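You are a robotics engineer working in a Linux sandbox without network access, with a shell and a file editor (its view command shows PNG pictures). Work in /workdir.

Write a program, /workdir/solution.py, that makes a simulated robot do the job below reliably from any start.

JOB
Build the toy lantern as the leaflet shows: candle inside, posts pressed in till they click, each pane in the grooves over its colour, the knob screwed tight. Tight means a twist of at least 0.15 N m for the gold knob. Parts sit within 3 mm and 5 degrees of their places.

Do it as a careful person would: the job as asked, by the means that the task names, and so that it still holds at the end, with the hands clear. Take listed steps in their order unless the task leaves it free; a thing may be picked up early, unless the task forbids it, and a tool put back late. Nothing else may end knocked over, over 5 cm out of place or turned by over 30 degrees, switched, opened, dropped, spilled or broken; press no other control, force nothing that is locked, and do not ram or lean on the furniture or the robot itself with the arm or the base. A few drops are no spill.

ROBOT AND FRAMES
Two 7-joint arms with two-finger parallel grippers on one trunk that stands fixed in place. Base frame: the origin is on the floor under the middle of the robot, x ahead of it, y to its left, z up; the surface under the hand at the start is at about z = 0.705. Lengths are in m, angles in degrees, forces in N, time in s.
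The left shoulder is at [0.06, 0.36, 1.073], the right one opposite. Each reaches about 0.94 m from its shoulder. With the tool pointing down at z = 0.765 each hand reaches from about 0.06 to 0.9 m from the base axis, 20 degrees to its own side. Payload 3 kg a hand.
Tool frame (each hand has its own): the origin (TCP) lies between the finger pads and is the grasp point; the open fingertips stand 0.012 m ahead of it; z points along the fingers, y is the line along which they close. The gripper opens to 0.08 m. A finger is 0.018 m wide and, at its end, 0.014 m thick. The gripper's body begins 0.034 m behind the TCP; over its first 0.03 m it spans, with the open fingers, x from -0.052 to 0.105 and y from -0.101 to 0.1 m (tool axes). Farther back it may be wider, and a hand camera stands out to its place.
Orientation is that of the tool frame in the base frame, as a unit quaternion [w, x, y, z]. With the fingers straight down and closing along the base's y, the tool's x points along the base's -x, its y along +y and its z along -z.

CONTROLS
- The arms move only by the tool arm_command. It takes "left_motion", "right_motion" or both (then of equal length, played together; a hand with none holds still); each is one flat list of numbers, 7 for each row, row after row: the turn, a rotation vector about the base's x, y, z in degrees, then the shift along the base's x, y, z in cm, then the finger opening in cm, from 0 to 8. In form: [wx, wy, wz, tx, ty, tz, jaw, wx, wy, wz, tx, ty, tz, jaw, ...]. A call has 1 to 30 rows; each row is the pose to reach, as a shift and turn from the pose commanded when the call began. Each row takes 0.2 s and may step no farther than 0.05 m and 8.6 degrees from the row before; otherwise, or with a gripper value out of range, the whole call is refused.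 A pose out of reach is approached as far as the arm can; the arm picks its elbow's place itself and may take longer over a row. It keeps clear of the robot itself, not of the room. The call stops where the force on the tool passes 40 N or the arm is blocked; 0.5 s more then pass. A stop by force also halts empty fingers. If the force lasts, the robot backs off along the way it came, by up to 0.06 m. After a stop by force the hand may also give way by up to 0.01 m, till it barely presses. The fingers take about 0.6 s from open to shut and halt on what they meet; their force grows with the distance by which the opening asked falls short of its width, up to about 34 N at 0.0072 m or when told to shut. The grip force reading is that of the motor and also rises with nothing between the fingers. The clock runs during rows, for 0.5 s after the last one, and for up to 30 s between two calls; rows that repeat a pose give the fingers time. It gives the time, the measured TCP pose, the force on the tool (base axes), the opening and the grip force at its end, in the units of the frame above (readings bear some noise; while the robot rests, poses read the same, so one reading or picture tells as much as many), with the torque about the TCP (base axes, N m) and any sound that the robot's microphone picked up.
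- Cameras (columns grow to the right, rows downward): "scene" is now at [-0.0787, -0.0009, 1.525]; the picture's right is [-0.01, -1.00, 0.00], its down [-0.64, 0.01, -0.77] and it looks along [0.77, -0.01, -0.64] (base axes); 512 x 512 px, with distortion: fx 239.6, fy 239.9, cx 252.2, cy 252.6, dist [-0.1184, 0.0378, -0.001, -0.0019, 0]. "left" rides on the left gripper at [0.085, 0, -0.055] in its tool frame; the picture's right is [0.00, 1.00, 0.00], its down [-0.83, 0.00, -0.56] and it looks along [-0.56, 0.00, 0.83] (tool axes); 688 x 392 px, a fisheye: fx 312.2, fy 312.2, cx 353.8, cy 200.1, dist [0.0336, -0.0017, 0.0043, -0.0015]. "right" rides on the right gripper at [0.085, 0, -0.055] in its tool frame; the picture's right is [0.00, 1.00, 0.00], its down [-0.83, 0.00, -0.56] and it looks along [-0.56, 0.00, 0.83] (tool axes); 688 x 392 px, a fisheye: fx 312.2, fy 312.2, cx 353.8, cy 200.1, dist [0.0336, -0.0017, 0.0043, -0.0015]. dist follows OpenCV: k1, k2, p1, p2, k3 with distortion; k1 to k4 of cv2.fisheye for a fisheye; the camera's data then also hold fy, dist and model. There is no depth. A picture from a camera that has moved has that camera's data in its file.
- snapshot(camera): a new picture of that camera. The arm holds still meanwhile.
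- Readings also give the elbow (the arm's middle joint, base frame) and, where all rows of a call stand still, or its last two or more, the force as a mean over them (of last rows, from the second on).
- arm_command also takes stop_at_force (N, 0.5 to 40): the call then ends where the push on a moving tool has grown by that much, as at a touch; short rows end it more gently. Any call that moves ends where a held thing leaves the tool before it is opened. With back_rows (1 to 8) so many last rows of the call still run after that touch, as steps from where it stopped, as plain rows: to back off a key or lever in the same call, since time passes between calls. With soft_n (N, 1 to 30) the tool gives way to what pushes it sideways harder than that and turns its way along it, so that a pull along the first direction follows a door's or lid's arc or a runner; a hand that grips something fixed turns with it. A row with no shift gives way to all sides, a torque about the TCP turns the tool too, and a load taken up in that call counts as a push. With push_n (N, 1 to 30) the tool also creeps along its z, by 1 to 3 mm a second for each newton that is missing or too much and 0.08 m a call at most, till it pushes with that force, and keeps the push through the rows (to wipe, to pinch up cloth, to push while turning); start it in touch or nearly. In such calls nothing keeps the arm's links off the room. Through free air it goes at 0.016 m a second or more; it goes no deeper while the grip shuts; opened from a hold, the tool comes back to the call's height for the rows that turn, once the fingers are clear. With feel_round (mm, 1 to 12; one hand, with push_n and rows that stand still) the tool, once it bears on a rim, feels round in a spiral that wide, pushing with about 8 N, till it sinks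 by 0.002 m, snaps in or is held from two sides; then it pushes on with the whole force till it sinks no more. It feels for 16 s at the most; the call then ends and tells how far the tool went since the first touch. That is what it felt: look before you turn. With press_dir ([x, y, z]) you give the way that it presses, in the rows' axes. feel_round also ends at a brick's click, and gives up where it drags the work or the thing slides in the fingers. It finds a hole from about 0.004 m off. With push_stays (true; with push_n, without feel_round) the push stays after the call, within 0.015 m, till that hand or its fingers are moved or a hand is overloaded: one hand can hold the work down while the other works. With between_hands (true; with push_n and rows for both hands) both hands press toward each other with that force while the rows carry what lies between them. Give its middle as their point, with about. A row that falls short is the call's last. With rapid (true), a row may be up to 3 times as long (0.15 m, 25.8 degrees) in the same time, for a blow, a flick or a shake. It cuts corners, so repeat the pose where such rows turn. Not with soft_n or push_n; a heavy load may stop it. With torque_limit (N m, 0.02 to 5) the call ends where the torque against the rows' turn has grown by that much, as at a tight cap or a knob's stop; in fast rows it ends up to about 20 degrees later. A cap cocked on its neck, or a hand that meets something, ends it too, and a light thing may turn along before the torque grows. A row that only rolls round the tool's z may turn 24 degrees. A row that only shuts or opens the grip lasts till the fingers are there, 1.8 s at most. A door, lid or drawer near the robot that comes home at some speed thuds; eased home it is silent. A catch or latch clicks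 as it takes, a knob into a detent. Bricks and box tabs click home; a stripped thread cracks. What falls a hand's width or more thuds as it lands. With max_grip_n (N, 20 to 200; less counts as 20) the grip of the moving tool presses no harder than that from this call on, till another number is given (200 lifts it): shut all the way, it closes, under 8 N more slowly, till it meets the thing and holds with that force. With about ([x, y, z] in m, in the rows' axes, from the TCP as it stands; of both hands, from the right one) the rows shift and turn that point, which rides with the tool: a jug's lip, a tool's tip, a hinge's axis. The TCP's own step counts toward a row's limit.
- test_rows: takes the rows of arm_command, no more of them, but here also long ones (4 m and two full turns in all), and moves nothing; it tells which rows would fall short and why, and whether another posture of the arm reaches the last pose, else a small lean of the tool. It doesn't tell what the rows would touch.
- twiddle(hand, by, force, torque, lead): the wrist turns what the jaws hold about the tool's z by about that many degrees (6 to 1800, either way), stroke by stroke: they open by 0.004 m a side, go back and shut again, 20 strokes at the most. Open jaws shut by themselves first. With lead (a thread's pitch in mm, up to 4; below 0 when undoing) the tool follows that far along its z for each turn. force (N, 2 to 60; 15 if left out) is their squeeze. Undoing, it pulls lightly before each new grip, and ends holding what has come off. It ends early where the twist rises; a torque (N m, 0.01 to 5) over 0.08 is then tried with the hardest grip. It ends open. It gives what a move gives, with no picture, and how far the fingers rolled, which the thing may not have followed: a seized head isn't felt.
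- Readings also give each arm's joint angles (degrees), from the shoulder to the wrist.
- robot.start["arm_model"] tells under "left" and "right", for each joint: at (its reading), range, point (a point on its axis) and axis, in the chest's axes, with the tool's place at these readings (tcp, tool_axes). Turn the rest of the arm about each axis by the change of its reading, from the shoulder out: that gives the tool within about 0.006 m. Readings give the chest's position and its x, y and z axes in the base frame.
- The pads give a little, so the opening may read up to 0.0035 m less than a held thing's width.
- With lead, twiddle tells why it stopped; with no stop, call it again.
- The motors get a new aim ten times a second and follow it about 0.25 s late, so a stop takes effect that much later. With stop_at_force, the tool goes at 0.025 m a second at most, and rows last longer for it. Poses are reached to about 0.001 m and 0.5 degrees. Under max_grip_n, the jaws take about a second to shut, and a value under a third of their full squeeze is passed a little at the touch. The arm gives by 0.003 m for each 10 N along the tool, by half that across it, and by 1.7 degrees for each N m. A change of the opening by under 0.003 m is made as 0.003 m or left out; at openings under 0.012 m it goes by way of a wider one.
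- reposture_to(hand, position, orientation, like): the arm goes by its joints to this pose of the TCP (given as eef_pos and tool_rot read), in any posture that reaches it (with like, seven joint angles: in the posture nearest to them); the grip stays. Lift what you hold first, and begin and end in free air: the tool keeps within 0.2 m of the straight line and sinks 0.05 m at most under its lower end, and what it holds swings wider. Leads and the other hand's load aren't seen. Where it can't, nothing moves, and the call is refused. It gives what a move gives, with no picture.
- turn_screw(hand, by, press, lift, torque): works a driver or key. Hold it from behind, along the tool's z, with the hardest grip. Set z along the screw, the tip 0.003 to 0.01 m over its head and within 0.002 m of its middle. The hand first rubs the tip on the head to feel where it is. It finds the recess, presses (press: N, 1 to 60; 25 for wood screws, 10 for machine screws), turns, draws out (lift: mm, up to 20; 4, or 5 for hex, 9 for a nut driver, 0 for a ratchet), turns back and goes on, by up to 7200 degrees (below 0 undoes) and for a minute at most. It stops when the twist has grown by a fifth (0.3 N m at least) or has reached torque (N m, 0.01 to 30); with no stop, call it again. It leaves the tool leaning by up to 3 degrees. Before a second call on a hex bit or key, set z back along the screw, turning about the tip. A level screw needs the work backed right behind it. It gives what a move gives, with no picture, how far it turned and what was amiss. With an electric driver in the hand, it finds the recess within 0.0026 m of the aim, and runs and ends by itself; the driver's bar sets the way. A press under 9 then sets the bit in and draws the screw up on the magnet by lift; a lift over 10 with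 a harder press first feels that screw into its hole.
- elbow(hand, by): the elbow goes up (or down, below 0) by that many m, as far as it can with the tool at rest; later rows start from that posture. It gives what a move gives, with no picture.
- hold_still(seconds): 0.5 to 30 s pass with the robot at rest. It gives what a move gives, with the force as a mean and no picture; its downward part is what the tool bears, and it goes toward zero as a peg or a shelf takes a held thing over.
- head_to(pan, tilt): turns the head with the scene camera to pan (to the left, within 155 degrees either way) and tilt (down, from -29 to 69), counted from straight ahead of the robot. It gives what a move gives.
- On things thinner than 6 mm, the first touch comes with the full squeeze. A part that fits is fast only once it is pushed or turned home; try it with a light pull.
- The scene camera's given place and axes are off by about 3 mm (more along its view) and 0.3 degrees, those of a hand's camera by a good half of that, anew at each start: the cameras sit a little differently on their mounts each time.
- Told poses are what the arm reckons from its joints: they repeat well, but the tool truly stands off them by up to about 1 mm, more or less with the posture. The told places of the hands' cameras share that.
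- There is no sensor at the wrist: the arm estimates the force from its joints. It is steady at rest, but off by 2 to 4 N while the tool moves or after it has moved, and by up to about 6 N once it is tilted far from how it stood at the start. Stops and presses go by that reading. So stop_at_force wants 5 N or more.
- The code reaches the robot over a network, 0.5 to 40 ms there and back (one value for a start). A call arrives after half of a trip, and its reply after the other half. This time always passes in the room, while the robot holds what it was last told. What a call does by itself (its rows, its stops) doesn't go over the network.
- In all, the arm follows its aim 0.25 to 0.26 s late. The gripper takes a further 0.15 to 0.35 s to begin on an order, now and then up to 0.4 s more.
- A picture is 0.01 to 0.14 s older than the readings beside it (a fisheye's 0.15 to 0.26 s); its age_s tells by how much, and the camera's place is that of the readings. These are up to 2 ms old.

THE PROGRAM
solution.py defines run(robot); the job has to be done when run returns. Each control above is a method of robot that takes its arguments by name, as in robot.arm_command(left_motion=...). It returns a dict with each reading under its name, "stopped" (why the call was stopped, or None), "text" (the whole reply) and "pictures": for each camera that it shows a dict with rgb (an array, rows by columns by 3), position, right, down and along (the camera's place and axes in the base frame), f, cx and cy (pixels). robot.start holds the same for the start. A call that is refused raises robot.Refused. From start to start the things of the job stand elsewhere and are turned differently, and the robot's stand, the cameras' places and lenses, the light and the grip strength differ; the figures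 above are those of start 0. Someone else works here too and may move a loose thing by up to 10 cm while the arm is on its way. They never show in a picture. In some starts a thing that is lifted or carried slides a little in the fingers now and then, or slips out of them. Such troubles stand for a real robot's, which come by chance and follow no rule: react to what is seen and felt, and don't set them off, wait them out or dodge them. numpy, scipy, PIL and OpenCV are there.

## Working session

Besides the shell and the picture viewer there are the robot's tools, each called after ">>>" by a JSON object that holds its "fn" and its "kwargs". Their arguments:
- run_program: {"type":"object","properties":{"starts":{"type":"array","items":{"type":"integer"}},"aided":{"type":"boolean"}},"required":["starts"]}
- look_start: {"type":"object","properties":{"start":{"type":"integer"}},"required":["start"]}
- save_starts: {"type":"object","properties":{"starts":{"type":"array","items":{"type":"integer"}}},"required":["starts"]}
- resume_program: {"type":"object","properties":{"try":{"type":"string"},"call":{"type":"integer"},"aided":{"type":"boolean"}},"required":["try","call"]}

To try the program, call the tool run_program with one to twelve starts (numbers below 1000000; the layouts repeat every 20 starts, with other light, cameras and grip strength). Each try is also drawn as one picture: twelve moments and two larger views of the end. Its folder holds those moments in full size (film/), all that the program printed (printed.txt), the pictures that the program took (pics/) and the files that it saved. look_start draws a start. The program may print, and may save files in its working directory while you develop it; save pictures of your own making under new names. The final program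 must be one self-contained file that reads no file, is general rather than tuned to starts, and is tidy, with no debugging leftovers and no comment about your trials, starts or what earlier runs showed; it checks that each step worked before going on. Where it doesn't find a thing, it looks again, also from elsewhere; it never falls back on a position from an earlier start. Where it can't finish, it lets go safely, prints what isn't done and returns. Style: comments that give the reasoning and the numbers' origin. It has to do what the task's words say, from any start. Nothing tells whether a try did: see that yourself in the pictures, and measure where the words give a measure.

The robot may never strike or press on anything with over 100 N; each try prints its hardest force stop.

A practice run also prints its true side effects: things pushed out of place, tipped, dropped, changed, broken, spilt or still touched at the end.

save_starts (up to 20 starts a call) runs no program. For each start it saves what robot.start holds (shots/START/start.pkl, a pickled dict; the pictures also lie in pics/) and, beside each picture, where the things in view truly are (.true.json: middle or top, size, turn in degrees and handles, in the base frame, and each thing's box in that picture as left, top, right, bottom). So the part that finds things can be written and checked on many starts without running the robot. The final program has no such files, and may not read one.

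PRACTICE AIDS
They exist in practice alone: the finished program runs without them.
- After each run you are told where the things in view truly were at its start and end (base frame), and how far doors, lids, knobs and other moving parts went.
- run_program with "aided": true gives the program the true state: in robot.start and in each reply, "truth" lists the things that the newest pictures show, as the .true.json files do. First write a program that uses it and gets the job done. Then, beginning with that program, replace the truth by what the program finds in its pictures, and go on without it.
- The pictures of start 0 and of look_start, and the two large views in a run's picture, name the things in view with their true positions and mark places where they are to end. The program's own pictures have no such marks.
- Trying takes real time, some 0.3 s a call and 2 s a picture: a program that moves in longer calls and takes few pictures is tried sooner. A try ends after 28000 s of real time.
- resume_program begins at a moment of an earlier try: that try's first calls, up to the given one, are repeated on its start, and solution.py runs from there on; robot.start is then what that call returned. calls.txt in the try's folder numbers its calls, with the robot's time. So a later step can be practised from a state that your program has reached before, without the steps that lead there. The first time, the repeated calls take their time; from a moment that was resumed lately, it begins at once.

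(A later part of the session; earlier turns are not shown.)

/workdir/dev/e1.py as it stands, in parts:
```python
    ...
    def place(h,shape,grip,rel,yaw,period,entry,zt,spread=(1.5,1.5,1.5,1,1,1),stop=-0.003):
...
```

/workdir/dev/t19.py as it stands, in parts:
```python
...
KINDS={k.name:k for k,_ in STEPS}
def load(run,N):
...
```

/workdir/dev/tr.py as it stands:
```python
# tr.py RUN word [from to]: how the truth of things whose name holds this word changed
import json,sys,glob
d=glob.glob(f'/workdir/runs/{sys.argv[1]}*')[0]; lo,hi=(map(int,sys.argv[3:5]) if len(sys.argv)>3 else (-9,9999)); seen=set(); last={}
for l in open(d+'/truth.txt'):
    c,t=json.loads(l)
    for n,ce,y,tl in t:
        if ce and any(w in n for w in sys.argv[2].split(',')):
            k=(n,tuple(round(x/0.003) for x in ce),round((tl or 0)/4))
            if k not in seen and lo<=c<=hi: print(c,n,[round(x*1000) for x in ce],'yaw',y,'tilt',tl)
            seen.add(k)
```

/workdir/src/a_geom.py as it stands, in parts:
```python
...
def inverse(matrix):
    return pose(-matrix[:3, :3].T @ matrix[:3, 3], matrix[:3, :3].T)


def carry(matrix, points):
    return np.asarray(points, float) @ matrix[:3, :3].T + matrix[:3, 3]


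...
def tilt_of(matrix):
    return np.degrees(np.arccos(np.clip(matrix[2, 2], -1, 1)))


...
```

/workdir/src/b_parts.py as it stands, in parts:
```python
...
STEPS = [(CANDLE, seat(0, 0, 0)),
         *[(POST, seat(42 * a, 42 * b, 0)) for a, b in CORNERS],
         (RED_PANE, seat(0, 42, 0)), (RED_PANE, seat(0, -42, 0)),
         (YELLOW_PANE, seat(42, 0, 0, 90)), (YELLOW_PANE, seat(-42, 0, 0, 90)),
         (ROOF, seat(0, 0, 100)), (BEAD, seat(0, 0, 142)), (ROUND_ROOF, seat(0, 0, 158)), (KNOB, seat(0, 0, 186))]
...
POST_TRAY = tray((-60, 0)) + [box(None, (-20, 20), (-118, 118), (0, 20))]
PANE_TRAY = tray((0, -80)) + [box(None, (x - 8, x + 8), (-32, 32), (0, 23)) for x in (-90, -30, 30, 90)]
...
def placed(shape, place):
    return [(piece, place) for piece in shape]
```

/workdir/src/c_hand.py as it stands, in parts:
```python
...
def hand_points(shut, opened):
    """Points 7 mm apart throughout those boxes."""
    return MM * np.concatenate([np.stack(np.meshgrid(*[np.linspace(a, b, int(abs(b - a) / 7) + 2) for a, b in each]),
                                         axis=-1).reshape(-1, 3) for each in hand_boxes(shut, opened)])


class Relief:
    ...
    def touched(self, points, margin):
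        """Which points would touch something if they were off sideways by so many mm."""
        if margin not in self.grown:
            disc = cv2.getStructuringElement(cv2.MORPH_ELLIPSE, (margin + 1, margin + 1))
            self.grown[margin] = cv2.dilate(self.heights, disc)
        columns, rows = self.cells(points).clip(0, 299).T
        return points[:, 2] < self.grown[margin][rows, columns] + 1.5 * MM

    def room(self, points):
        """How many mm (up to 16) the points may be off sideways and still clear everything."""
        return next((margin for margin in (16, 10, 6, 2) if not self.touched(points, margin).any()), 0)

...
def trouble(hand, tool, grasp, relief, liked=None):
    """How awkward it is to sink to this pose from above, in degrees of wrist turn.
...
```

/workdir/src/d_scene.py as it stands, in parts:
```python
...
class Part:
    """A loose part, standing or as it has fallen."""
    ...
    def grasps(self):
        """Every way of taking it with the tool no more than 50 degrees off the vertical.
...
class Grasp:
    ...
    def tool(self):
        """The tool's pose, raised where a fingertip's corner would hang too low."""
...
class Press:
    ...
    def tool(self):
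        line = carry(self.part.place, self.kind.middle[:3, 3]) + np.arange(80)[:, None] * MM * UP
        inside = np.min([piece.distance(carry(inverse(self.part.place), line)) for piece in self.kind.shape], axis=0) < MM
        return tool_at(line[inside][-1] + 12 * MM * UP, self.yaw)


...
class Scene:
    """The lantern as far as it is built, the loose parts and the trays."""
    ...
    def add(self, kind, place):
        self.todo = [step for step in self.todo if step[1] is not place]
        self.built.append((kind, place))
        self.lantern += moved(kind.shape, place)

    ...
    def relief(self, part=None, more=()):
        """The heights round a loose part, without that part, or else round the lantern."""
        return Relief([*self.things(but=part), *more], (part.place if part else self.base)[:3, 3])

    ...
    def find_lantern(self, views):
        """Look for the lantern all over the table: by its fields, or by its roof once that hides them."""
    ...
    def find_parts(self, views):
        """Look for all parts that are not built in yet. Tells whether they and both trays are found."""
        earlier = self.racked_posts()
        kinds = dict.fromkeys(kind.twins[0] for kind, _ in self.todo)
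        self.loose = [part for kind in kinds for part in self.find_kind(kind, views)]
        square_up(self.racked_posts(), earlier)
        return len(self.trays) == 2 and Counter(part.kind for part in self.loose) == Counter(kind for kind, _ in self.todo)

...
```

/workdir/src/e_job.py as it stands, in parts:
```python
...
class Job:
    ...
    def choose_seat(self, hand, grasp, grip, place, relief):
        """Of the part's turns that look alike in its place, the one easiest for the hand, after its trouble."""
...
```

View /workdir/runs/031_start243/film.png

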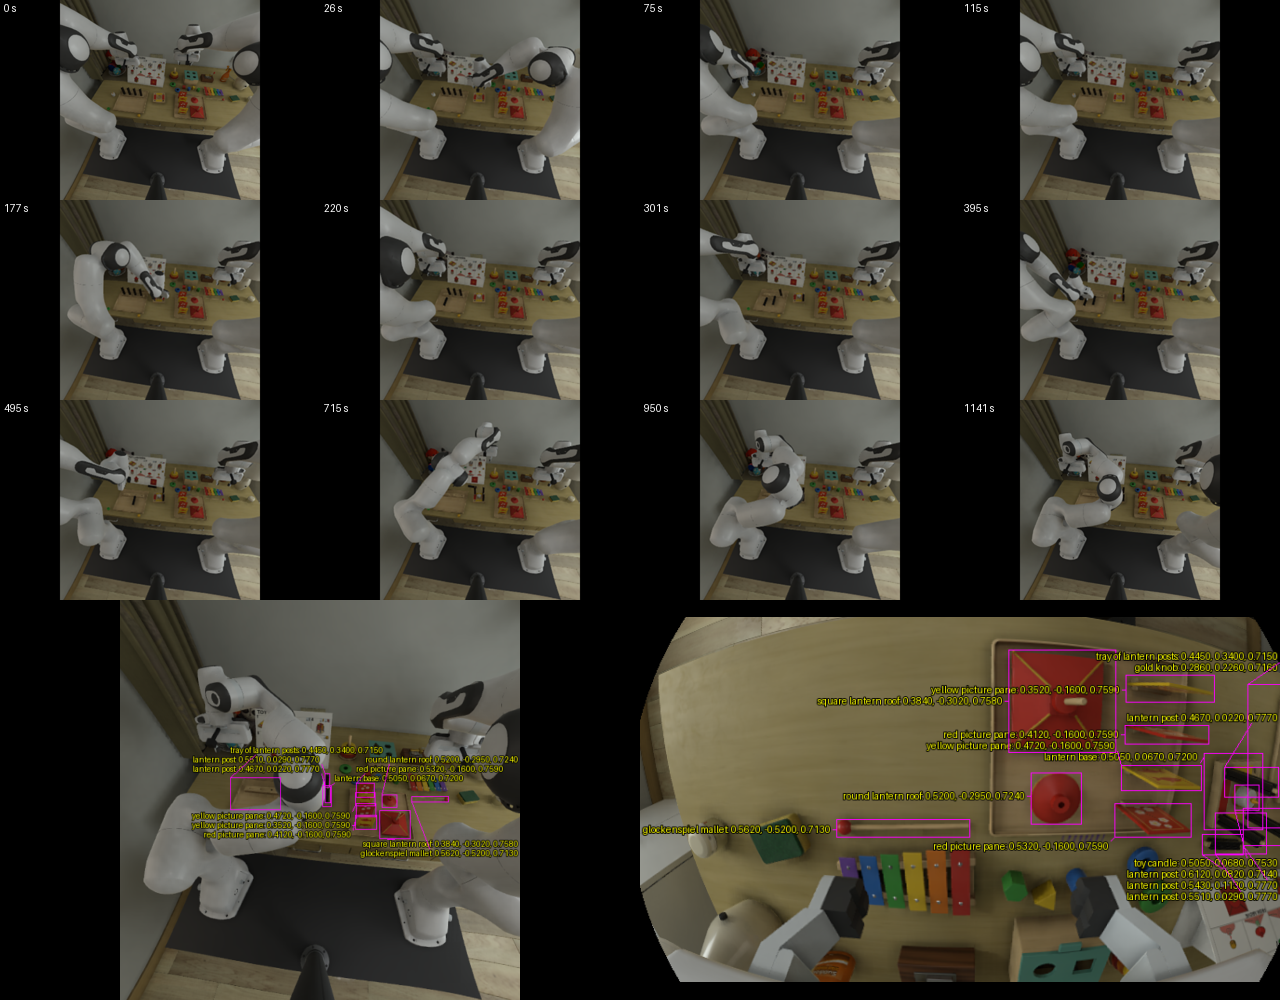

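```bash
cd /workdir && python3 dev/tr.py 031_start249 candle; sed -n '/DROP/,$p' runs/031_start249/log.txt | grep -v "w 80.0\|w 79.9\|fit sight\|survey\|find_lantern" | cut -c1-260 | sed 's/FALLEN.*/FALLEN/; s/ post\[.*//' | head -100
```

```text
-1 toy candle [366, 77, 729] yaw -43.0 tilt 0
39 toy candle [365, 76, 729] yaw -43.0 tilt 0
40 toy candle [365, 77, 753] yaw -43.0 tilt 0
42 toy candle [379, 63, 723] yaw 11.0 tilt 91
43 toy candle [374, 62, 723] yaw 10.0 tilt 91
74 toy candle [377, 69, 722] yaw 11.0 tilt 91
99 toy candle [378, 34, 722] yaw 11.0 tilt 91
126 toy candle [395, 63, 723] yaw 9.0 tilt 90
127 toy candle [395, 63, 722] yaw 11.0 tilt 91
154 toy candle [376, 33, 723] yaw 11.0 tilt 91
204 toy candle [394, 62, 722] yaw 11.0 tilt 91
DROP candle at row 5 of 4
    c42 t92 l [491.2 23.6 892.3 -0.2 0.3 -30.3] F 1.6 -0.1 0.6 Tz 0.09 w 43.0  ['heard: thud'] T[116, -22, 170] tilt 91
    c43 t93 l [491.2 24.0 892.0 -0.3 0.1 -30.3] F 1.8 0.3 0.4 Tz 0.12 w 0.0   
    c44 t95 l [491.2 23.9 892.0 -0.3 0.1 -30.3] F 1.8 0.4 0.4 Tz 0.12 w 53.2   
> see_home left candle  
> inspect left candle 
   fit see_lantern [17] [490.7 23.8 728.6 0.0 0.0 -22.6] d [-0.1 -0.2 -0.4 0.0 0.0 -0.0] 0.84
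   fit inspect [17] [490.7 23.8 728.6 0.0 0.0 -22.6] d [0.0 0.0 0.0 0.0 0.0 -0.0] 0.00
    c46 t97 l [491.5 24.0 864.9 0.0 -0.2 -74.8] F 1.1 -1.1 0.2 Tz 0.13 w 53.2   
   fit see_lantern [18] [490.8 23.7 728.4 0.0 -0.0 -22.7] d [0.1 -0.1 -0.6 0.0 -0.0 -0.0] 0.84
   fit inspect [18] [490.8 23.7 728.4 0.0 -0.0 -22.7] d [0.0 0.0 0.0 0.0 0.0 0.0] 0.00
    c48 t101 l [491.6 24.4 864.1 -0.2 -0.1 14.9] F 1.2 0.2 -0.2 Tz -0.19 w 53.2   
   fit see_lantern [19] [490.7 23.8 728.6 0.0 0.0 -22.6] d [-0.1 0.1 -0.4 0.0 0.0 0.1] 0.83
   fit inspect [19] [490.7 23.8 728.6 0.0 0.0 -22.6] d [0.0 0.0 0.0 0.0 0.0 -0.0] 0.00
< inspect  
< see_home False 
    c50 t104 l [460.0 420.8 1020.3 -0.1 15.2 0.1] F 2.0 0.1 -1.8 Tz -0.02 w 53.2   
> find_parts 
< find_parts True candle[370.8 85.9 723.0 1.6 0.3 9.1]FALLEN
> fetch candle 
> drag_clear candle
> sight right candle
    c67 t158 r [372.4 71.7 878.7 -0.1 -0.2 64.9] F -1.5 -0.1 1.0 Tz -0.07 w 0.0   
   refine candle [28] [370.9 85.2 722.9 1.8 0.3 9.0] d [0.0 -0.1 0.7 0.1 -0.0 -0.0] 1.00
    c69 t160 r [372.5 70.4 879.1 0.1 0.3 29.9] F -1.4 1.1 1.0 Tz 0.04 w 0.0   
    c70 t163 r [372.9 71.3 816.4 0.0 0.4 30.2] F 0.1 0.3 0.8 Tz 0.09 w 0.0   
    c71 t166 r [373.0 70.3 767.8 0.1 -0.2 30.2] F -0.3 0.9 -0.2 Tz 0.18 w 0.0   
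   refine candle [28, 29] [370.6 85.7 723.1 1.5 0.3 9.4] d [-0.2 0.1 -0.5 -0.2 0.3 -0.0] 0.96
< sight True 
    c73 t169 r [373.4 71.3 752.9 0.1 -0.2 30.2] F -0.6 -0.4 0.7 Tz -0.05 w 0.0 row 10 (right hand): TOUCH  
    c74 t170 r [376.3 76.0 752.8 0.3 -0.2 30.3] F -2.4 -0.2 1.3 Tz -0.03 w 10.0 row 3 (right hand): the force on the tool passed its limit at 40 N (the readings are from after the stop)  
    c75 t171 r [377.3 75.5 768.0 0.2 -0.2 30.3] F -1.4 -0.9 -1.0 Tz -0.14 w 0.0   
> find_parts 
< find_parts True candle[374.7 91.0 722.7 0.9 0.2 10.2]FALLEN
> drag_clear candle
> sight right candle
    c92 t224 r [376.2 76.9 878.8 -0.3 -0.0 65.1] F -1.0 -0.3 0.3 Tz 0.12 w 0.0   
   refine candle [38] [374.8 90.7 723.5 2.1 0.4 9.4] d [0.0 0.8 0.2 1.3 -0.8 -0.0] 1.00
    c94 t225 r [377.4 76.3 879.1 -0.1 0.2 30.1] F -2.1 0.1 0.0 Tz 0.09 w 0.0   
    c95 t228 r [377.3 76.8 816.6 -0.1 0.2 30.2] F 0.0 -1.4 0.7 Tz 0.08 w 0.0   
    c96 t231 r [377.0 75.8 768.3 -0.1 -0.1 29.9] F -1.2 -0.1 0.3 Tz 0.06 w 0.0   
   refine candle [38, 39] [374.7 90.9 723.1 1.6 0.3 9.9] d [-0.0 -0.5 -0.2 -0.5 0.4 -0.0] 0.98
< sight True 
    c98 t234 r [376.9 76.4 752.8 -0.1 -0.1 29.9] F -0.8 -0.8 1.4 Tz 0.1 w 0.0 row 10 (right hand): TOUCH  
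    c99 t237 r [376.5 42.2 752.7 0.2 -0.2 29.9] F 0.2 1.2 4.9 Tz -0.11 w 0.0   
    c100 t238 r [376.4 41.4 766.2 0.1 -0.2 29.9] F -0.7 -0.4 0.3 Tz -0.11 w 0.0   
> find_parts 
< find_parts True candle[374.8 56.6 722.2 1.3 0.2 9.6]FALLEN
> drag_clear candle
> sight right candle
    c119 t296 r [377.3 42.7 879.0 -0.4 0.0 64.8] F -0.3 -0.3 0.1 Tz 0.0 w 0.0   
   refine candle [48] [374.7 56.7 722.5 1.8 0.3 9.4] d [-0.0 0.3 -0.1 0.5 -0.2 -0.0] 1.00
    c121 t298 r [376.5 42.5 879.1 0.1 0.0 30.0] F -0.6 0.3 1.2 Tz 0.12 w 0.0   
    c122 t301 r [376.9 42.7 816.2 0.1 0.0 30.1] F -0.6 -0.2 0.9 Tz 0.0 w 0.0   
    c123 t304 r [377.1 41.9 767.4 0.1 0.0 30.1] F -1.0 0.0 -0.5 Tz -0.03 w 0.0   
   refine candle [48, 49] [374.5 56.6 722.7 1.3 0.2 9.9] d [-0.3 0.2 0.1 -0.6 0.5 -0.0] 0.97
< sight True 
    c125 t307 r [376.6 42.4 752.8 0.2 0.1 30.1] F -1.2 -0.3 1.0 Tz 0.06 w 0.0 row 10 (right hand): TOUCH  
    c126 t309 r [394.4 72.9 752.7 0.3 -0.1 30.1] F -2.4 -3.0 9.4 Tz -0.07 w 0.0   
    c127 t310 r [393.9 72.3 764.1 0.1 0.0 30.1] F -2.5 -0.2 0.7 Tz -0.11 w 0.0   
> find_parts 
< find_parts True candle[391.5 86.9 721.8 0.6 0.1 9.0]FALLEN
> drag_clear candle
> sight right candle
    c146 t368 r [394.8 72.6 878.5 -0.0 0.3 65.1] F -0.9 0.3 0.7 Tz 0.12 w 0.0   
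   refine candle [58] [391.9 85.8 723.6 2.3 0.4 9.6] d [0.2 1.8 1.1 1.7 0.6 0.0] 0.99
    c148 t370 r [393.3 72.1 879.6 -0.3 0.1 30.0] F -0.8 -0.1 0.0 Tz 0.08 w 0.0   
    c149 t373 r [393.9 71.4 816.9 -0.3 0.1 30.0] F -0.7 -0.3 0.5 Tz 0.12 w 0.0   
    c150 t376 r [394.5 70.7 768.2 0.2 0.1 29.9] F -0.3 0.6 0.1 Tz 0.17 w 0.0   
   refine candle [58, 59] [391.8 86.6 722.1 0.9 0.1 9.8] d [-0.0 -1.5 -0.7 -1.4 0.1 -0.0] 0.96
< sight True 
    c152 t379 r [394.3 72.1 753.0 0.2 0.1 29.9] F -0.7 1.5 3.2 Tz 0.03 w 0.0 row 10 (right hand): TOUCH  
    c153 t381 r [376.7 42.6 752.6 0.3 -0.2 29.9] F 0.0 2.7 7.2 Tz -0.07 w 0.0   
    c154 t382 r [375.9 41.3 765.9 0.0 0.0 29.9] F -0.9 0.4 0.4 Tz 0.03 w 0.0   
> find_parts 
< find_parts True candle[373.1 56.3 722.4 1.5 0.3 9.9]FALLEN
> drag_clear candle
> sight right candle
    c171 t437 r [375.0 41.6 879.4 -0.2 0.4 65.3] F -1.4 1.0 0.4 Tz -0.03 w 0.0   
   refine candle [68] [373.2 55.7 722.7 1.9 0.3 9.7] d [-0.0 0.3 0.6 0.5 -0.3 -0.0] 1.00
    c173 t439 r [374.9 41.3 879.8 -0.1 -0.5 30.1] F -1.6 0.9 1.3 Tz 0.06 w 0.0   
    c174 t442 r [375.3 40.8 816.1 -0.0 0.1 30.3] F -2.2 0.0 0.6 Tz 0.06 w 0.0   
    c175 t445 r [375.7 41.2 767.5 -0.0 0.1 29.8] F -0.4 -0.2 0.3 Tz 0.14 w 0.0   
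   refine candle [68, 69] [373.0 55.8 722.8 1.4 0.2 10.1] d [-0.2 0.1 -0.2 -0.5 0.4 -0.0] 0.98
< sight True 
    c177 t448 r [374.9 42.6 752.9 -0.0 0.1 29.8] F -0.6 0.5 1.5 Tz 0.04 w 0.0 row 10 (right hand): TOUCH  
    c178 t450 r [394.3 71.8 753.3 0.0 0.0 29.8] F -1.3 -1.1 8.9 Tz 0.12 w 0.0   
    c179 t451 r [392.7 71.7 764.0 -0.0 0.1 29.8] F -0.9 -0.6 1.1 Tz -0.05 w 0.0   
> find_parts 
< find_parts True candle[392.9 85.1 722.2 0.3 0.1 9.6]FALLEN
> drag_clear candle
> sight right candle
    c198 t509 r [395.3 71.0 879.5 0.2 -0.3 64.9] F -0.5 -0.7 0.3 Tz 0.03 w 0.0   
   refine candle [78] [392.7 84.7 723.4 2.1 0.4 9.9] d [-0.2 1.2 0.4 1.8 0.3 0.0] 1.00
    c200 t510 r [395.2 70.7 879.2 0.3 0.2 30.0] F -1.4 -0.5 0.2 Tz 0.0 w 0.0   
    c201 t514 r [394.6 70.5 815.8 -0.3 0.2 30.3] F -1.2 0.3 0.8 Tz 0.21 w 0.0   
    c202 t517 r [395.2 69.7 769.1 0.3 0.2 29.8] F -0.9 0.8 0.3 Tz 0.0 w 0.0   
   refine candle [78, 79] [392.6 85.0 722.8 1.3 0.2 10.2] d [-0.1 -0.6 -0.3 -0.8 0.3 -0.0] 0.97
< sight True 
    c204 t520 r [395.1 70.3 752.8 0.3 0.2 29.8] F -0.8 0.1 1.1 Tz 0.11 w 0.0 row 11 (right hand): TOUCH  
```

```bash
cd /workdir && python3 dev/tr.py 031_start257 candle; python3 dev/t19.py 031_start257 1 031_start243 12 031_start252 2 031_start249 1
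```

```text
-1 toy candle [528, 167, 734] yaw 19.0 tilt 0
40 toy candle [529, 167, 759] yaw 19.0 tilt 0
42 toy candle [551, 135, 728] yaw 45.0 tilt 91
== 031_start257 1 8 views 32 s
   candle [550. 135. 727.] tilt 91 err [-1.  0. -1.] true tilt 91 agree 0.97 None
== 031_start243 12 8 views 59 s
   post [611.  82. 715.] tilt 91 err [-1. -0.  1.] true tilt 90 agree 0.99 None
   MISSED green lantern bead [0.318 0.538 0.713] 0
   MISSED gold knob [0.286 0.226 0.716] 0
== 031_start252 2 8 views 31 s
   post [758. 205. 719.] tilt 90 err [ 1. -0. -0.] true tilt 90 agree 1.00 None
== 031_start249 1 8 views 35 s
   candle [375.  62. 722.] tilt 92 err [ 1.  0. -1.] true tilt 91 agree 0.97 None
   knob [400. 263. 717.] tilt 0 err [ 0.  2. -4.] true tilt 0 agree 1.00 left lean 0 edges False tooltilt 0 room 16
```

```bash
cd /workdir && cat > dev/t27.py <<'EOF'
# t27.py RUN N kind: grasp table for a part
exec(open('/workdir/dev/t19.py').read().split("if __name__")[0])
import os
f=f'/tmp/sc_{sys.argv[1]}_{sys.argv[2]}.pkl'
if not os.path.exists(f):
    d,V,sc,T=load(sys.argv[1],int(sys.argv[2])); sc.find_lantern(V); sc.find_parts(V)
    pickle.dump(dict(base=sc.base,built=[i for i,st in enumerate(STEPS) if not any(st[1] is t[1] for t in sc.todo)],loose=[(p.kind.name,p.place) for p in sc.loose],trays={k:v[0][1] for k,v in sc.trays.items()}),open(f,'wb'))
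D=pickle.load(open(f,'rb')); sc=Scene(); sc.base=D['base']
for i in D['built']: sc.add(*STEPS[i])
sc.loose=[Part(KINDS[n],p) for n,p in D['loose']]; sc.trays={k:placed((PANE_TRAY,POST_TRAY)[k],v) for k,v in D['trays'].items()}
job=Job(FakeRobot); job.scene=sc
p=max([p for p in sc.loose if p.kind.name==sys.argv[3]],key=lambda p:tilt_of(p.place)); place=[s for k,s in sc.todo if k is p.kind][0]
if __name__=='__main__' and len(sys.argv)<5:
  rel=sc.relief(p); RL=sc.relief()
  for g in p.grasps():
    t=g.tool(); r=rel.room(carry(t,hand_points(g.width,g.opening)))
    bad=carry(t,hand_points(g.width,g.opening)); bad=hand_points(g.width,g.opening)[rel.touched(bad,2)]
    if abs(t[2,1])<.3: print('lean',g.lean,'tilt',round(180-tilt_of(t)),'cl',round(t[2,1],2),'room',r,'raise',round(1000*(t-p.place@g.on_part)[2,3]),[ (round(trouble(h,t,g,rel)) if r else 'X', np.round(job.choose_seat(h,g,inverse(t)@p.place,place,RL)[0])) for h in job.hands],len(bad) and np.round(bad.mean(0)*1000))
EOF
python3 dev/t27.py 031_start249 1 candle; sed -n '/DROP/,$p' runs/031_start249/log.txt | grep  "^>\|limit\|reach" | tail -n +30 | cut -c1-250 | head -50
```

```text
lean 45 tilt 49 cl 0.26 room 0 raise 8 [('X', np.float64(inf)), ('X', np.float64(inf))] [ 58. -48. -51.]
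lean 50 tilt 44 cl 0.26 room 0 raise 9 [('X', np.float64(inf)), ('X', np.float64(inf))] [ 49. -60. -46.]
lean 55 tilt 39 cl 0.26 room 0 raise 9 [('X', np.float64(inf)), ('X', np.float64(inf))] [ 36. -76. -42.]
lean 60 tilt 35 cl 0.26 room 0 raise 9 [('X', np.float64(inf)), ('X', np.float64(inf))] [ 26. -89. -39.]
lean 45 tilt 47 cl 0.0 room 0 raise 0 [('X', np.float64(inf)), ('X', np.float64(inf))] [ 86. -15. -58.]
lean 50 tilt 42 cl 0.0 room 0 raise 0 [('X', np.float64(inf)), ('X', np.float64(inf))] [ 91. -13. -55.]
lean 55 tilt 37 cl 0.0 room 0 raise 0 [('X', np.float64(inf)), ('X', np.float64(inf))] [ 94. -15. -49.]
lean 60 tilt 32 cl 0.0 room 0 raise 0 [('X', np.float64(inf)), ('X', np.float64(inf))] [ 86. -32. -43.]
lean 45 tilt 49 cl -0.26 room 0 raise 8 [('X', np.float64(inf)), ('X', np.float64(inf))] [101.   4. -58.]
lean 50 tilt 44 cl -0.26 room 0 raise 9 [('X', np.float64(inf)), ('X', np.float64(inf))] [105.   3. -52.]
lean 55 tilt 39 cl -0.26 room 0 raise 9 [('X', np.float64(inf)), ('X', np.float64(inf))] [102.  10. -44.]
lean 60 tilt 35 cl -0.26 room 0 raise 9 [('X', np.float64(inf)), ('X', np.float64(inf))] [10. 37. 12.]
lean -60 tilt 35 cl -0.26 room 0 raise 9 [('X', np.float64(inf)), ('X', np.float64(inf))] [-26.  89. -39.]
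lean -55 tilt 39 cl -0.26 room 0 raise 9 [('X', np.float64(inf)), ('X', np.float64(inf))] [-26.  86. -41.]
lean -50 tilt 44 cl -0.26 room 0 raise 9 [('X', np.float64(inf)), ('X', np.float64(inf))] [-24.  84. -43.]
lean -45 tilt 49 cl -0.26 room 0 raise 8 [('X', np.float64(inf)), ('X', np.float64(inf))] [-23.  83. -45.]
lean -60 tilt 32 cl -0.0 room 0 raise 0 [('X', np.float64(inf)), ('X', np.float64(inf))] [-32.  95. -34.]
lean -55 tilt 37 cl -0.0 room 0 raise 0 [('X', np.float64(inf)), ('X', np.float64(inf))] [-30.  96. -36.]
lean -50 tilt 42 cl -0.0 room 0 raise 0 [('X', np.float64(inf)), ('X', np.float64(inf))] [-29.  87. -37.]
lean -45 tilt 47 cl -0.0 room 0 raise 0 [('X', np.float64(inf)), ('X', np.float64(inf))] [-29.  82. -39.]
lean -60 tilt 35 cl 0.26 room 0 raise 9 [('X', np.float64(inf)), ('X', np.float64(inf))] [-10. -37.  12.]
lean -55 tilt 39 cl 0.26 room 0 raise 9 [('X', np.float64(inf)), ('X', np.float64(inf))] [-10. -37.  12.]
lean -50 tilt 44 cl 0.26 room 0 raise 9 [('X', np.float64(inf)), ('X', np.float64(inf))] [-10. -37.  12.]
lean -45 tilt 49 cl 0.26 room 0 raise 8 [('X', np.float64(inf)), ('X', np.float64(inf))] [-25. -78. -19.]
> survey 
> find_lantern 
> find_parts 
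> drag_clear candle
> sight right candle
> survey 
> find_lantern 
> find_parts 
> sight right candle
    c228 t586 r [364.4 31.6 833.6 33.4 -6.1 109.4] F -0.5 -0.4 -0.4 Tz 0.08 w 46.0  ['right hand out of reach, approached as far as the arm can: row 14 (row 14: joint 3, 6 at its end (1 is at the shoulder); short by 0.006 m and 1.0 degrees)'] 
> drag_clear candle
> sight right candle
    c229 t588 r [371.7 35.4 880.3 12.1 -7.8 81.8] F -1.4 0.1 1.1 Tz 0.06 w 0.0  ['right hand out of reach, approached as far as the arm can: row 8 (row 8: joint 6, 7 at its end (1 is at the shoulder); short by 0.002 m and 4.0 degrees)'] 
    c230 t589 r [371.6 35.1 878.9 11.9 -7.8 81.3] F -1.0 0.1 0.1 Tz 0.13 w 0.0  ['right hand out of reach, approached as far as the arm can: row 1 (row 1: joint 6, 7 at its end (1 is at the shoulder); short by 0.002 m and 5.0 degrees)'] 
> drag_clear candle
> sight left candle
    c231 t590 r [373.2 22.4 881.2 11.2 -8.3 79.5] F -1.2 0.5 0.9 Tz 0.0 w 0.0  ['right hand out of reach, approached as far as the arm can: row 1 (row 1: joint 6, 7 at its end (1 is at the shoulder); short by 0.021 m and 4.0 degrees)'] 
    c232 t591 r [374.8 10.4 884.4 10.9 -8.6 77.7] F -0.8 0.0 1.2 Tz -0.07 w 0.0  ['right hand out of reach, approached as far as the arm can: row 1 (row 1: joint 6, 7 at its end (1 is at the shoulder); short by 0.022 m and 4.0 degrees)'] 
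    c233 t594 l [390.4 103.9 902.6 2.3 1.8 -54.2] F 2.3 0.5 -0.5 Tz 0.1 w 0.0  ['left hand out of reach, approached as far as the arm can: row 10 (row 10: the arm would meet the other arm; short by 0.032 m and 5.0 degrees)'] 
    c234 t594 l [390.6 104.1 902.6 2.3 1.7 -54.0] F 2.3 0.3 -0.5 Tz 0.1 w 0.0  ['left hand out of reach, approached as far as the arm can: row 1 (row 1: the arm would meet the other arm; short by 0.034 m and 6.0 degrees)'] 
> drag_clear candle
> sight left candle
    c235 t595 r [376.1 0.0 886.0 10.0 -8.9 75.7] F -0.4 -1.5 0.4 Tz 0.1 w 0.0  ['right hand out of reach, approached as far as the arm can: row 1 (row 1: joint 6, 7 at its end (1 is at the shoulder); short by 0.022 m and 4.0 degrees)'] 
    c236 t596 r [378.5 -12.0 887.3 9.6 -9.3 74.0] F -1.8 -0.5 0.5 Tz 0.06 w 0.0  ['right hand out of reach, approached as far as the arm can: row 1 (row 1: joint 6, 7 at its end (1 is at the shoulder); short by 0.023 m and 4.0 degrees)'] 
    c237 t597 l [386.3 77.5 888.7 -1.1 1.7 -48.2] F -3.9 22.7 9.9 Tz -1.87 w 0.0  ['left hand out of reach, approached as far as the arm can: row 2 (row 2: the arm would meet the other arm; short by 0.014 m and 4.0 degrees)'] 
    c238 t598 l [386.5 77.3 888.5 -1.4 1.7 -48.5] F -5.0 22.3 10.0 Tz -1.79 w 0.0  ['left hand out of reach, approached as far as the arm can: row 1 (row 1: the arm would meet the other arm; short by 0.02 m and 7.0 degrees)'] 
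> drag_clear candle
> sight right candle
    c240 t602 r [378.0 -10.9 887.1 9.4 -9.4 73.1] F -0.7 0.8 -0.1 Tz -0.01 w 0.0  ['right hand out of reach, approached as far as the arm can: row 1 (row 1: joint 6, 7 at its end (1 is at the shoulder); short by 0.007 m and 5.0 degrees)'] 
    c241 t603 r [377.3 -10.9 885.5 9.2 -9.6 72.0] F 0.7 0.8 1.6 Tz 0.07 w 0.0  ['right hand out of reach, approached as far as the arm can: row 1 (row 1: joint 6, 7 at its end (1 is at the shoulder); short by 0.007 m and 5.0 degrees)'] 
> drag_clear candle
> sight left candle
    c242 t604 r [379.1 -22.9 887.4 9.1 -9.9 70.6] F -0.6 0.2 0.7 Tz 0.12 w 0.0  ['right hand out of reach, approached as far as the arm can: row 1 (row 1: joint 6, 7 at its end (1 is at the shoulder); short by 0.022 m and 4.0 degrees)'] 
    c243 t605 r [381.3 -33.7 889.1 8.7 -9.7 68.8] F -1.7 -0.7 0.8 Tz 0.09 w 0.0  ['right hand out of reach, approached as far as the arm can: row 1 (row 1: joint 6, 7 at its end (1 is at the shoulder); short by 0.021 m and 4.0 degrees)'] 
    c244 t608 l [390.8 96.6 895.4 -2.1 2.2 -2.8] F 1.5 -0.3 -1.4 Tz -0.21 w 0.0 row 11 (right hand): the force on the tool passed its limit at 66 N (the readings are from after the stop) (hand on the other arm) ['left hand out of reach, approached as
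    c245 t609 l [390.2 82.3 889.0 -1.9 1.8 -2.6] F 2.1 2.4 -2.4 Tz -0.12 w 0.0 row 3 (right hand): the force on the tool passed its limit at 63 N (the readings are from after the stop) (hand on the other arm)  
> clear_away
    c247 t612 r [392.2 -116.4 893.1 4.6 -9.6 59.8] F -0.9 1.0 0.4 Tz -0.01 w 0.0  ['right hand out of reach, approached as far as the arm can: row 2 (row 2: joint 6, 7 at its end (1 is at the shoulder); short by 0.011 m and 2.0 degrees)'] 
    c248 t613 r [393.0 -121.1 894.1 4.6 -9.7 59.4] F -1.2 0.2 -0.1 Tz 0.07 w 0.0  ['right hand out of reach, approached as far as the arm can: row 1 (row 1: joint 6, 7 at its end (1 is at the shoulder); short by 0.025 m and 5.0 degrees)'] 
```

```bash
cd /workdir && python3 dev/tr.py 031_start252 post 0 999 | grep -v "tilt [0-3]$" | tail; python3 dev/tr.py 031_start243 leaflet; python3 dev/tr.py 031_start252 leaflet;  awk '/build_in post/{n++} n==4' runs/031_start252/log.txt | grep -v "w 80.0\|w 79.9\|survey\|find_lantern" | cut -c1-200 | sed 's/FALLEN.*/FALLEN/' | head -75; grep -h -A12 '"lantern leaflet"' shots/3/pics/000_scene.true.json | tr -d '\n ' | cut -c1-400
```

```text
163 lantern post [757, 205, 719] yaw -7.0 tilt 90
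196 lantern post [754, 193, 719] yaw -7.0 tilt 90
225 lantern post [752, 186, 719] yaw -7.0 tilt 90
288 lantern post [750, 175, 719] yaw -7.0 tilt 90
-1 lantern leaflet [773, 245, 838] yaw -95.0 tilt 0
278 lantern leaflet [779, 246, 838] yaw -94.0 tilt 0
280 lantern leaflet [784, 243, 838] yaw -92.0 tilt 0
284 lantern leaflet [787, 243, 838] yaw -92.0 tilt 0
289 lantern leaflet [788, 243, 838] yaw -92.0 tilt 0
300 lantern leaflet [791, 243, 838] yaw -92.0 tilt 0
302 lantern leaflet [799, 243, 838] yaw -91.0 tilt 0
303 lantern leaflet [802, 244, 838] yaw -90.0 tilt 0
330 lantern leaflet [803, 244, 838] yaw -90.0 tilt 0
12 lantern leaflet [941, 157, 838] yaw -89.0 tilt 0
> build_in post 
> fetch post 
> sight left post
    c153 t287 l [694.9 139.7 882.0 0.4 0.2 -4.6] F 1.0 -1.0 2.3 Tz -0.17 w 36.0   
   refine post [47] [695.4 139.7 725.8 0.0 0.0 85.7] d [-0.4 -0.1 -0.3 0.0 0.0 0.2] 0.97
   fit sight [47] [695.4 139.7 725.7 0.0 0.0 85.7] d [-0.0 -0.1 -0.1 0.0 0.0 0.0] 0.97
    c155 t288 l [694.7 139.8 881.9 -0.2 -0.2 -4.6] F 0.6 -0.7 2.4 Tz -0.13 w 36.0   
    c156 t290 l [695.0 139.2 861.1 -0.2 0.2 -4.1] F 1.6 -1.5 2.4 Tz -0.13 w 36.0   
   refine post [47, 48] [695.4 139.8 725.8 0.0 0.0 85.6] d [0.1 -0.0 -0.0 0.0 0.0 -0.1] 0.99
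   fit sight [48] [695.4 139.9 725.7 0.0 0.0 85.7] d [0.1 -0.0 -0.0 0.0 0.0 0.1] 0.99
< sight True 
> grip left post
    c158 t291 l [696.3 139.1 855.9 0.4 0.2 -4.1] F 1.9 -1.4 2.4 Tz -0.02 w 36.0   
    c159 t294 l [695.1 139.5 807.8 -0.2 -0.1 -4.5] F 1.6 -2.4 0.7 Tz 0.0 w 36.0   
    c160 t295 l [695.1 139.4 807.9 -0.2 -0.1 -4.5] F 1.5 -2.7 1.1 Tz -0.04 w 17.9   
< grip True 
    c161 t296 l [694.6 139.4 831.6 -0.2 -0.1 -4.5] F 0.1 -1.6 1.3 Tz -0.23 w 17.9   T[0, 1, 34] tilt 0
DROP post at row 2 of 4
    c163 t299 l [672.7 68.7 967.1 -0.0 -0.1 -4.5] F 0.6 -1.2 2.3 Tz -0.13 w 26.0   T[-72, -55, 190] tilt 0
    c164 t300 l [672.5 68.4 967.0 -0.1 -0.1 -4.5] F 1.6 -1.1 2.6 Tz -0.24 w 0.0   
    c165 t301 l [672.4 68.4 967.1 -0.0 -0.1 -4.5] F 1.6 -1.1 2.7 Tz -0.23 w 36.0   
    c166 t304 l [459.7 420.5 1019.4 0.0 14.8 -0.4] F 2.3 -1.3 1.9 Tz -0.18 w 36.0   
> find_parts 
< find_parts True post[753.3 157.1 718.2 1.6 10.5 173.9]FALLEN
> fetch post 
> drag_clear post
> sight left post
    c183 t357 l [758.1 206.9 882.4 -0.1 0.1 -65.1] F 1.6 -1.0 1.2 Tz -0.16 w 0.0   
   refine post [57] [753.1 157.5 722.1 -82.7 44.1 170.6] d [0.9 3.8 0.4 2.3 -2.0 28.4] 0.82
   fit sight [57] [753.2 157.5 722.3 -82.8 43.9 170.7] d [0.1 0.2 0.0 0.0 0.1 -0.1] 0.71
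    c185 t359 l [759.7 206.5 882.6 0.2 -0.2 -30.0] F 3.4 -2.8 2.6 Tz -0.1 w 0.0   
    c186 t362 l [759.7 206.7 814.9 0.1 -0.1 -29.9] F 1.6 -0.3 3.5 Tz -0.22 w 0.0   
    c187 t366 l [760.4 206.9 761.7 0.2 0.3 -29.9] F 2.4 -1.4 1.9 Tz -0.17 w 0.0   
   refine post [57, 58] [752.7 157.1 717.3 1.3 12.4 172.5] d [-2.7 -4.0 -0.2 -1.3 1.4 -26.5] 0.86
   fit sight [58] [752.6 157.1 717.4 1.4 12.4 172.6] d [0.1 0.1 -0.0 -0.1 0.1 0.0] 0.92
    c189 t366 l [758.1 205.7 760.8 -0.4 -0.1 -29.9] F 1.5 -1.7 1.6 Tz -0.12 w 0.0   
    c190 t368 l [759.2 206.9 754.7 0.1 0.4 -30.3] F 1.2 -1.6 2.5 Tz -0.17 w 0.0   
   refine post [58, 59] [751.4 157.4 718.4 -0.8 3.3 171.8] d [1.5 0.8 0.1 0.8 -1.0 -9.3] 0.94
   fit sight [59] [751.2 157.4 718.2 -0.4 3.0 172.1] d [0.2 -0.2 -0.0 -0.4 0.3 -0.3] 0.94
    c192 t369 l [758.1 207.0 755.1 0.1 -0.1 -29.8] F 1.2 -1.9 2.7 Tz -0.24 w 0.0   
    c193 t370 l [758.1 207.0 755.0 0.1 -0.1 -29.8] F 1.4 -1.7 2.6 Tz -0.25 w 0.0   
   refine post [59, 60] [751.1 157.3 718.5 -0.3 0.2 172.6] d [0.2 0.0 -0.2 -1.0 0.8 -3.0] 0.94
   fit sight [60] [751.2 157.2 718.6 -0.5 0.1 172.4] d [-0.0 0.2 -0.1 0.2 -0.2 -0.2] 0.95
< sight True 
    c195 t373 l [758.2 206.0 740.1 0.1 -0.0 -30.4] F 0.8 -0.9 2.5 Tz -0.06 w 0.0 row 11 (left hand): TOUCH  
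    c196 t375 l [748.2 171.8 739.9 0.1 -0.0 -30.4] F 1.1 1.3 6.1 Tz -0.05 w 0.0   
    c197 t376 l [748.9 172.1 754.0 0.1 -0.1 -30.4] F 1.0 -1.2 1.2 Tz -0.2 w 0.0   
    c198 t380 l [461.0 419.6 1019.3 -0.1 14.9 -0.1] F -0.1 -1.5 0.8 Tz -0.26 w 0.0   
> find_parts 
< find_parts True post[750.1 146.0 717.7 2.8 14.5 173.4]FALLEN
> drag_clear post
> sight left post
    c215 t435 l [755.6 195.5 882.2 -0.1 -0.1 -65.1] F 1.2 -0.9 1.8 Tz -0.23 w 0.0   
   refine post [69] [750.6 146.1 718.0 -79.5 47.2 172.3] d [-0.4 0.4 0.1 1.2 -0.8 31.7] 0.70
   fit sight [69] [750.6 146.1 718.0 -79.5 47.2 172.3] d [0.0 0.0 0.1 0.0 0.0 0.0] 0.69
    c217 t436 l [756.7 195.1 882.0 -0.1 0.1 -29.9] F 1.1 -0.7 3.2 Tz -0.1 w 0.0   
    c218 t440 l [756.2 195.9 812.6 0.1 0.2 -30.1] F 0.4 1.0 1.5 Tz -0.05 w 0.0   
    c219 t443 l [757.0 195.5 757.2 -0.1 -0.2 -30.1] F 2.3 -1.1 2.5 Tz -0.07 w 0.0   
   refine post [69, 70] [748.0 145.6 718.6 -48.1 -102.1 47.3] d [2.2 -1.4 -0.8 0.0 -0.2 43.9] 0.77
   fit sight [70] [747.7 145.6 718.8 -42.6 -107.5 54.7] d [0.3 -0.2 -0.0 -0.1 -0.1 -0.1] 0.88
    c221 t444 l [754.2 194.9 757.0 0.4 0.2 -29.7] F 3.1 0.2 3.6 Tz -0.2 w 0.0   
    c222 t445 l [754.3 195.1 755.4 -0.2 0.1 -30.2] F 3.2 0.0 2.2 Tz -0.13 w 0.0   
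   refine post [70, 71] [747.9 145.7 718.7 -56.9 -92.8 35.1] d [0.1 -0.1 0.1 -0.1 -0.0 0.2] 0.91
   fit sight [71] [748.0 145.9 718.7 -56.3 -93.5 36.0] d [0.0 0.0 0.2 -0.0 0.0 -0.0] 0.95
< sight True 
    c224 t448 l [755.0 194.5 740.2 -0.1 -0.1 -30.2] F 3.6 -0.6 2.3 Tz -0.03 w 0.0 row 11 (left hand): TOUCH  
    c225 t451 l [745.6 161.8 739.8 -0.0 -0.1 -30.1] F 2.3 1.6 6.9 Tz -0.19 w 0.0   
    c226 t452 l [744.8 160.9 752.7 -0.1 -0.1 -30.1] F 2.1 -1.3 2.2 Tz -0.32 w 0.0   
    c227 t456 l [461.5 419.3 1020.6 0.2 14.9 0.1] F 0.9 -0.8 5.1 Tz -0.27 w 0.0   
    c237 t472 l [418.4 -39.7 1019.8 -0.1 14.9 0.1] F 1.5 -0.3 1.3 Tz -0.3 w 79.6   
    c239 t475 l [620.0 -39.9 1019.6 0.0 15.3 -0.1] F 3.3 -0.7 0.4 Tz -0.18 w 79.6   
    c241 t477 l [618.7 259.4 1020.4 0.0 15.3 -0.1] F 1.1 0.7 3.1 Tz -0.17 w 79.6   
    c243 t480 l [419.7 259.6 1020.2 0.1 15.3 -0.1] F 1.4 -2.5 0.1 Tz -0.24 w 79.6   
> find_parts 
< find_parts True post[734.5 146.1 752.5 -11.8 26.3 156.3]FALLEN
```

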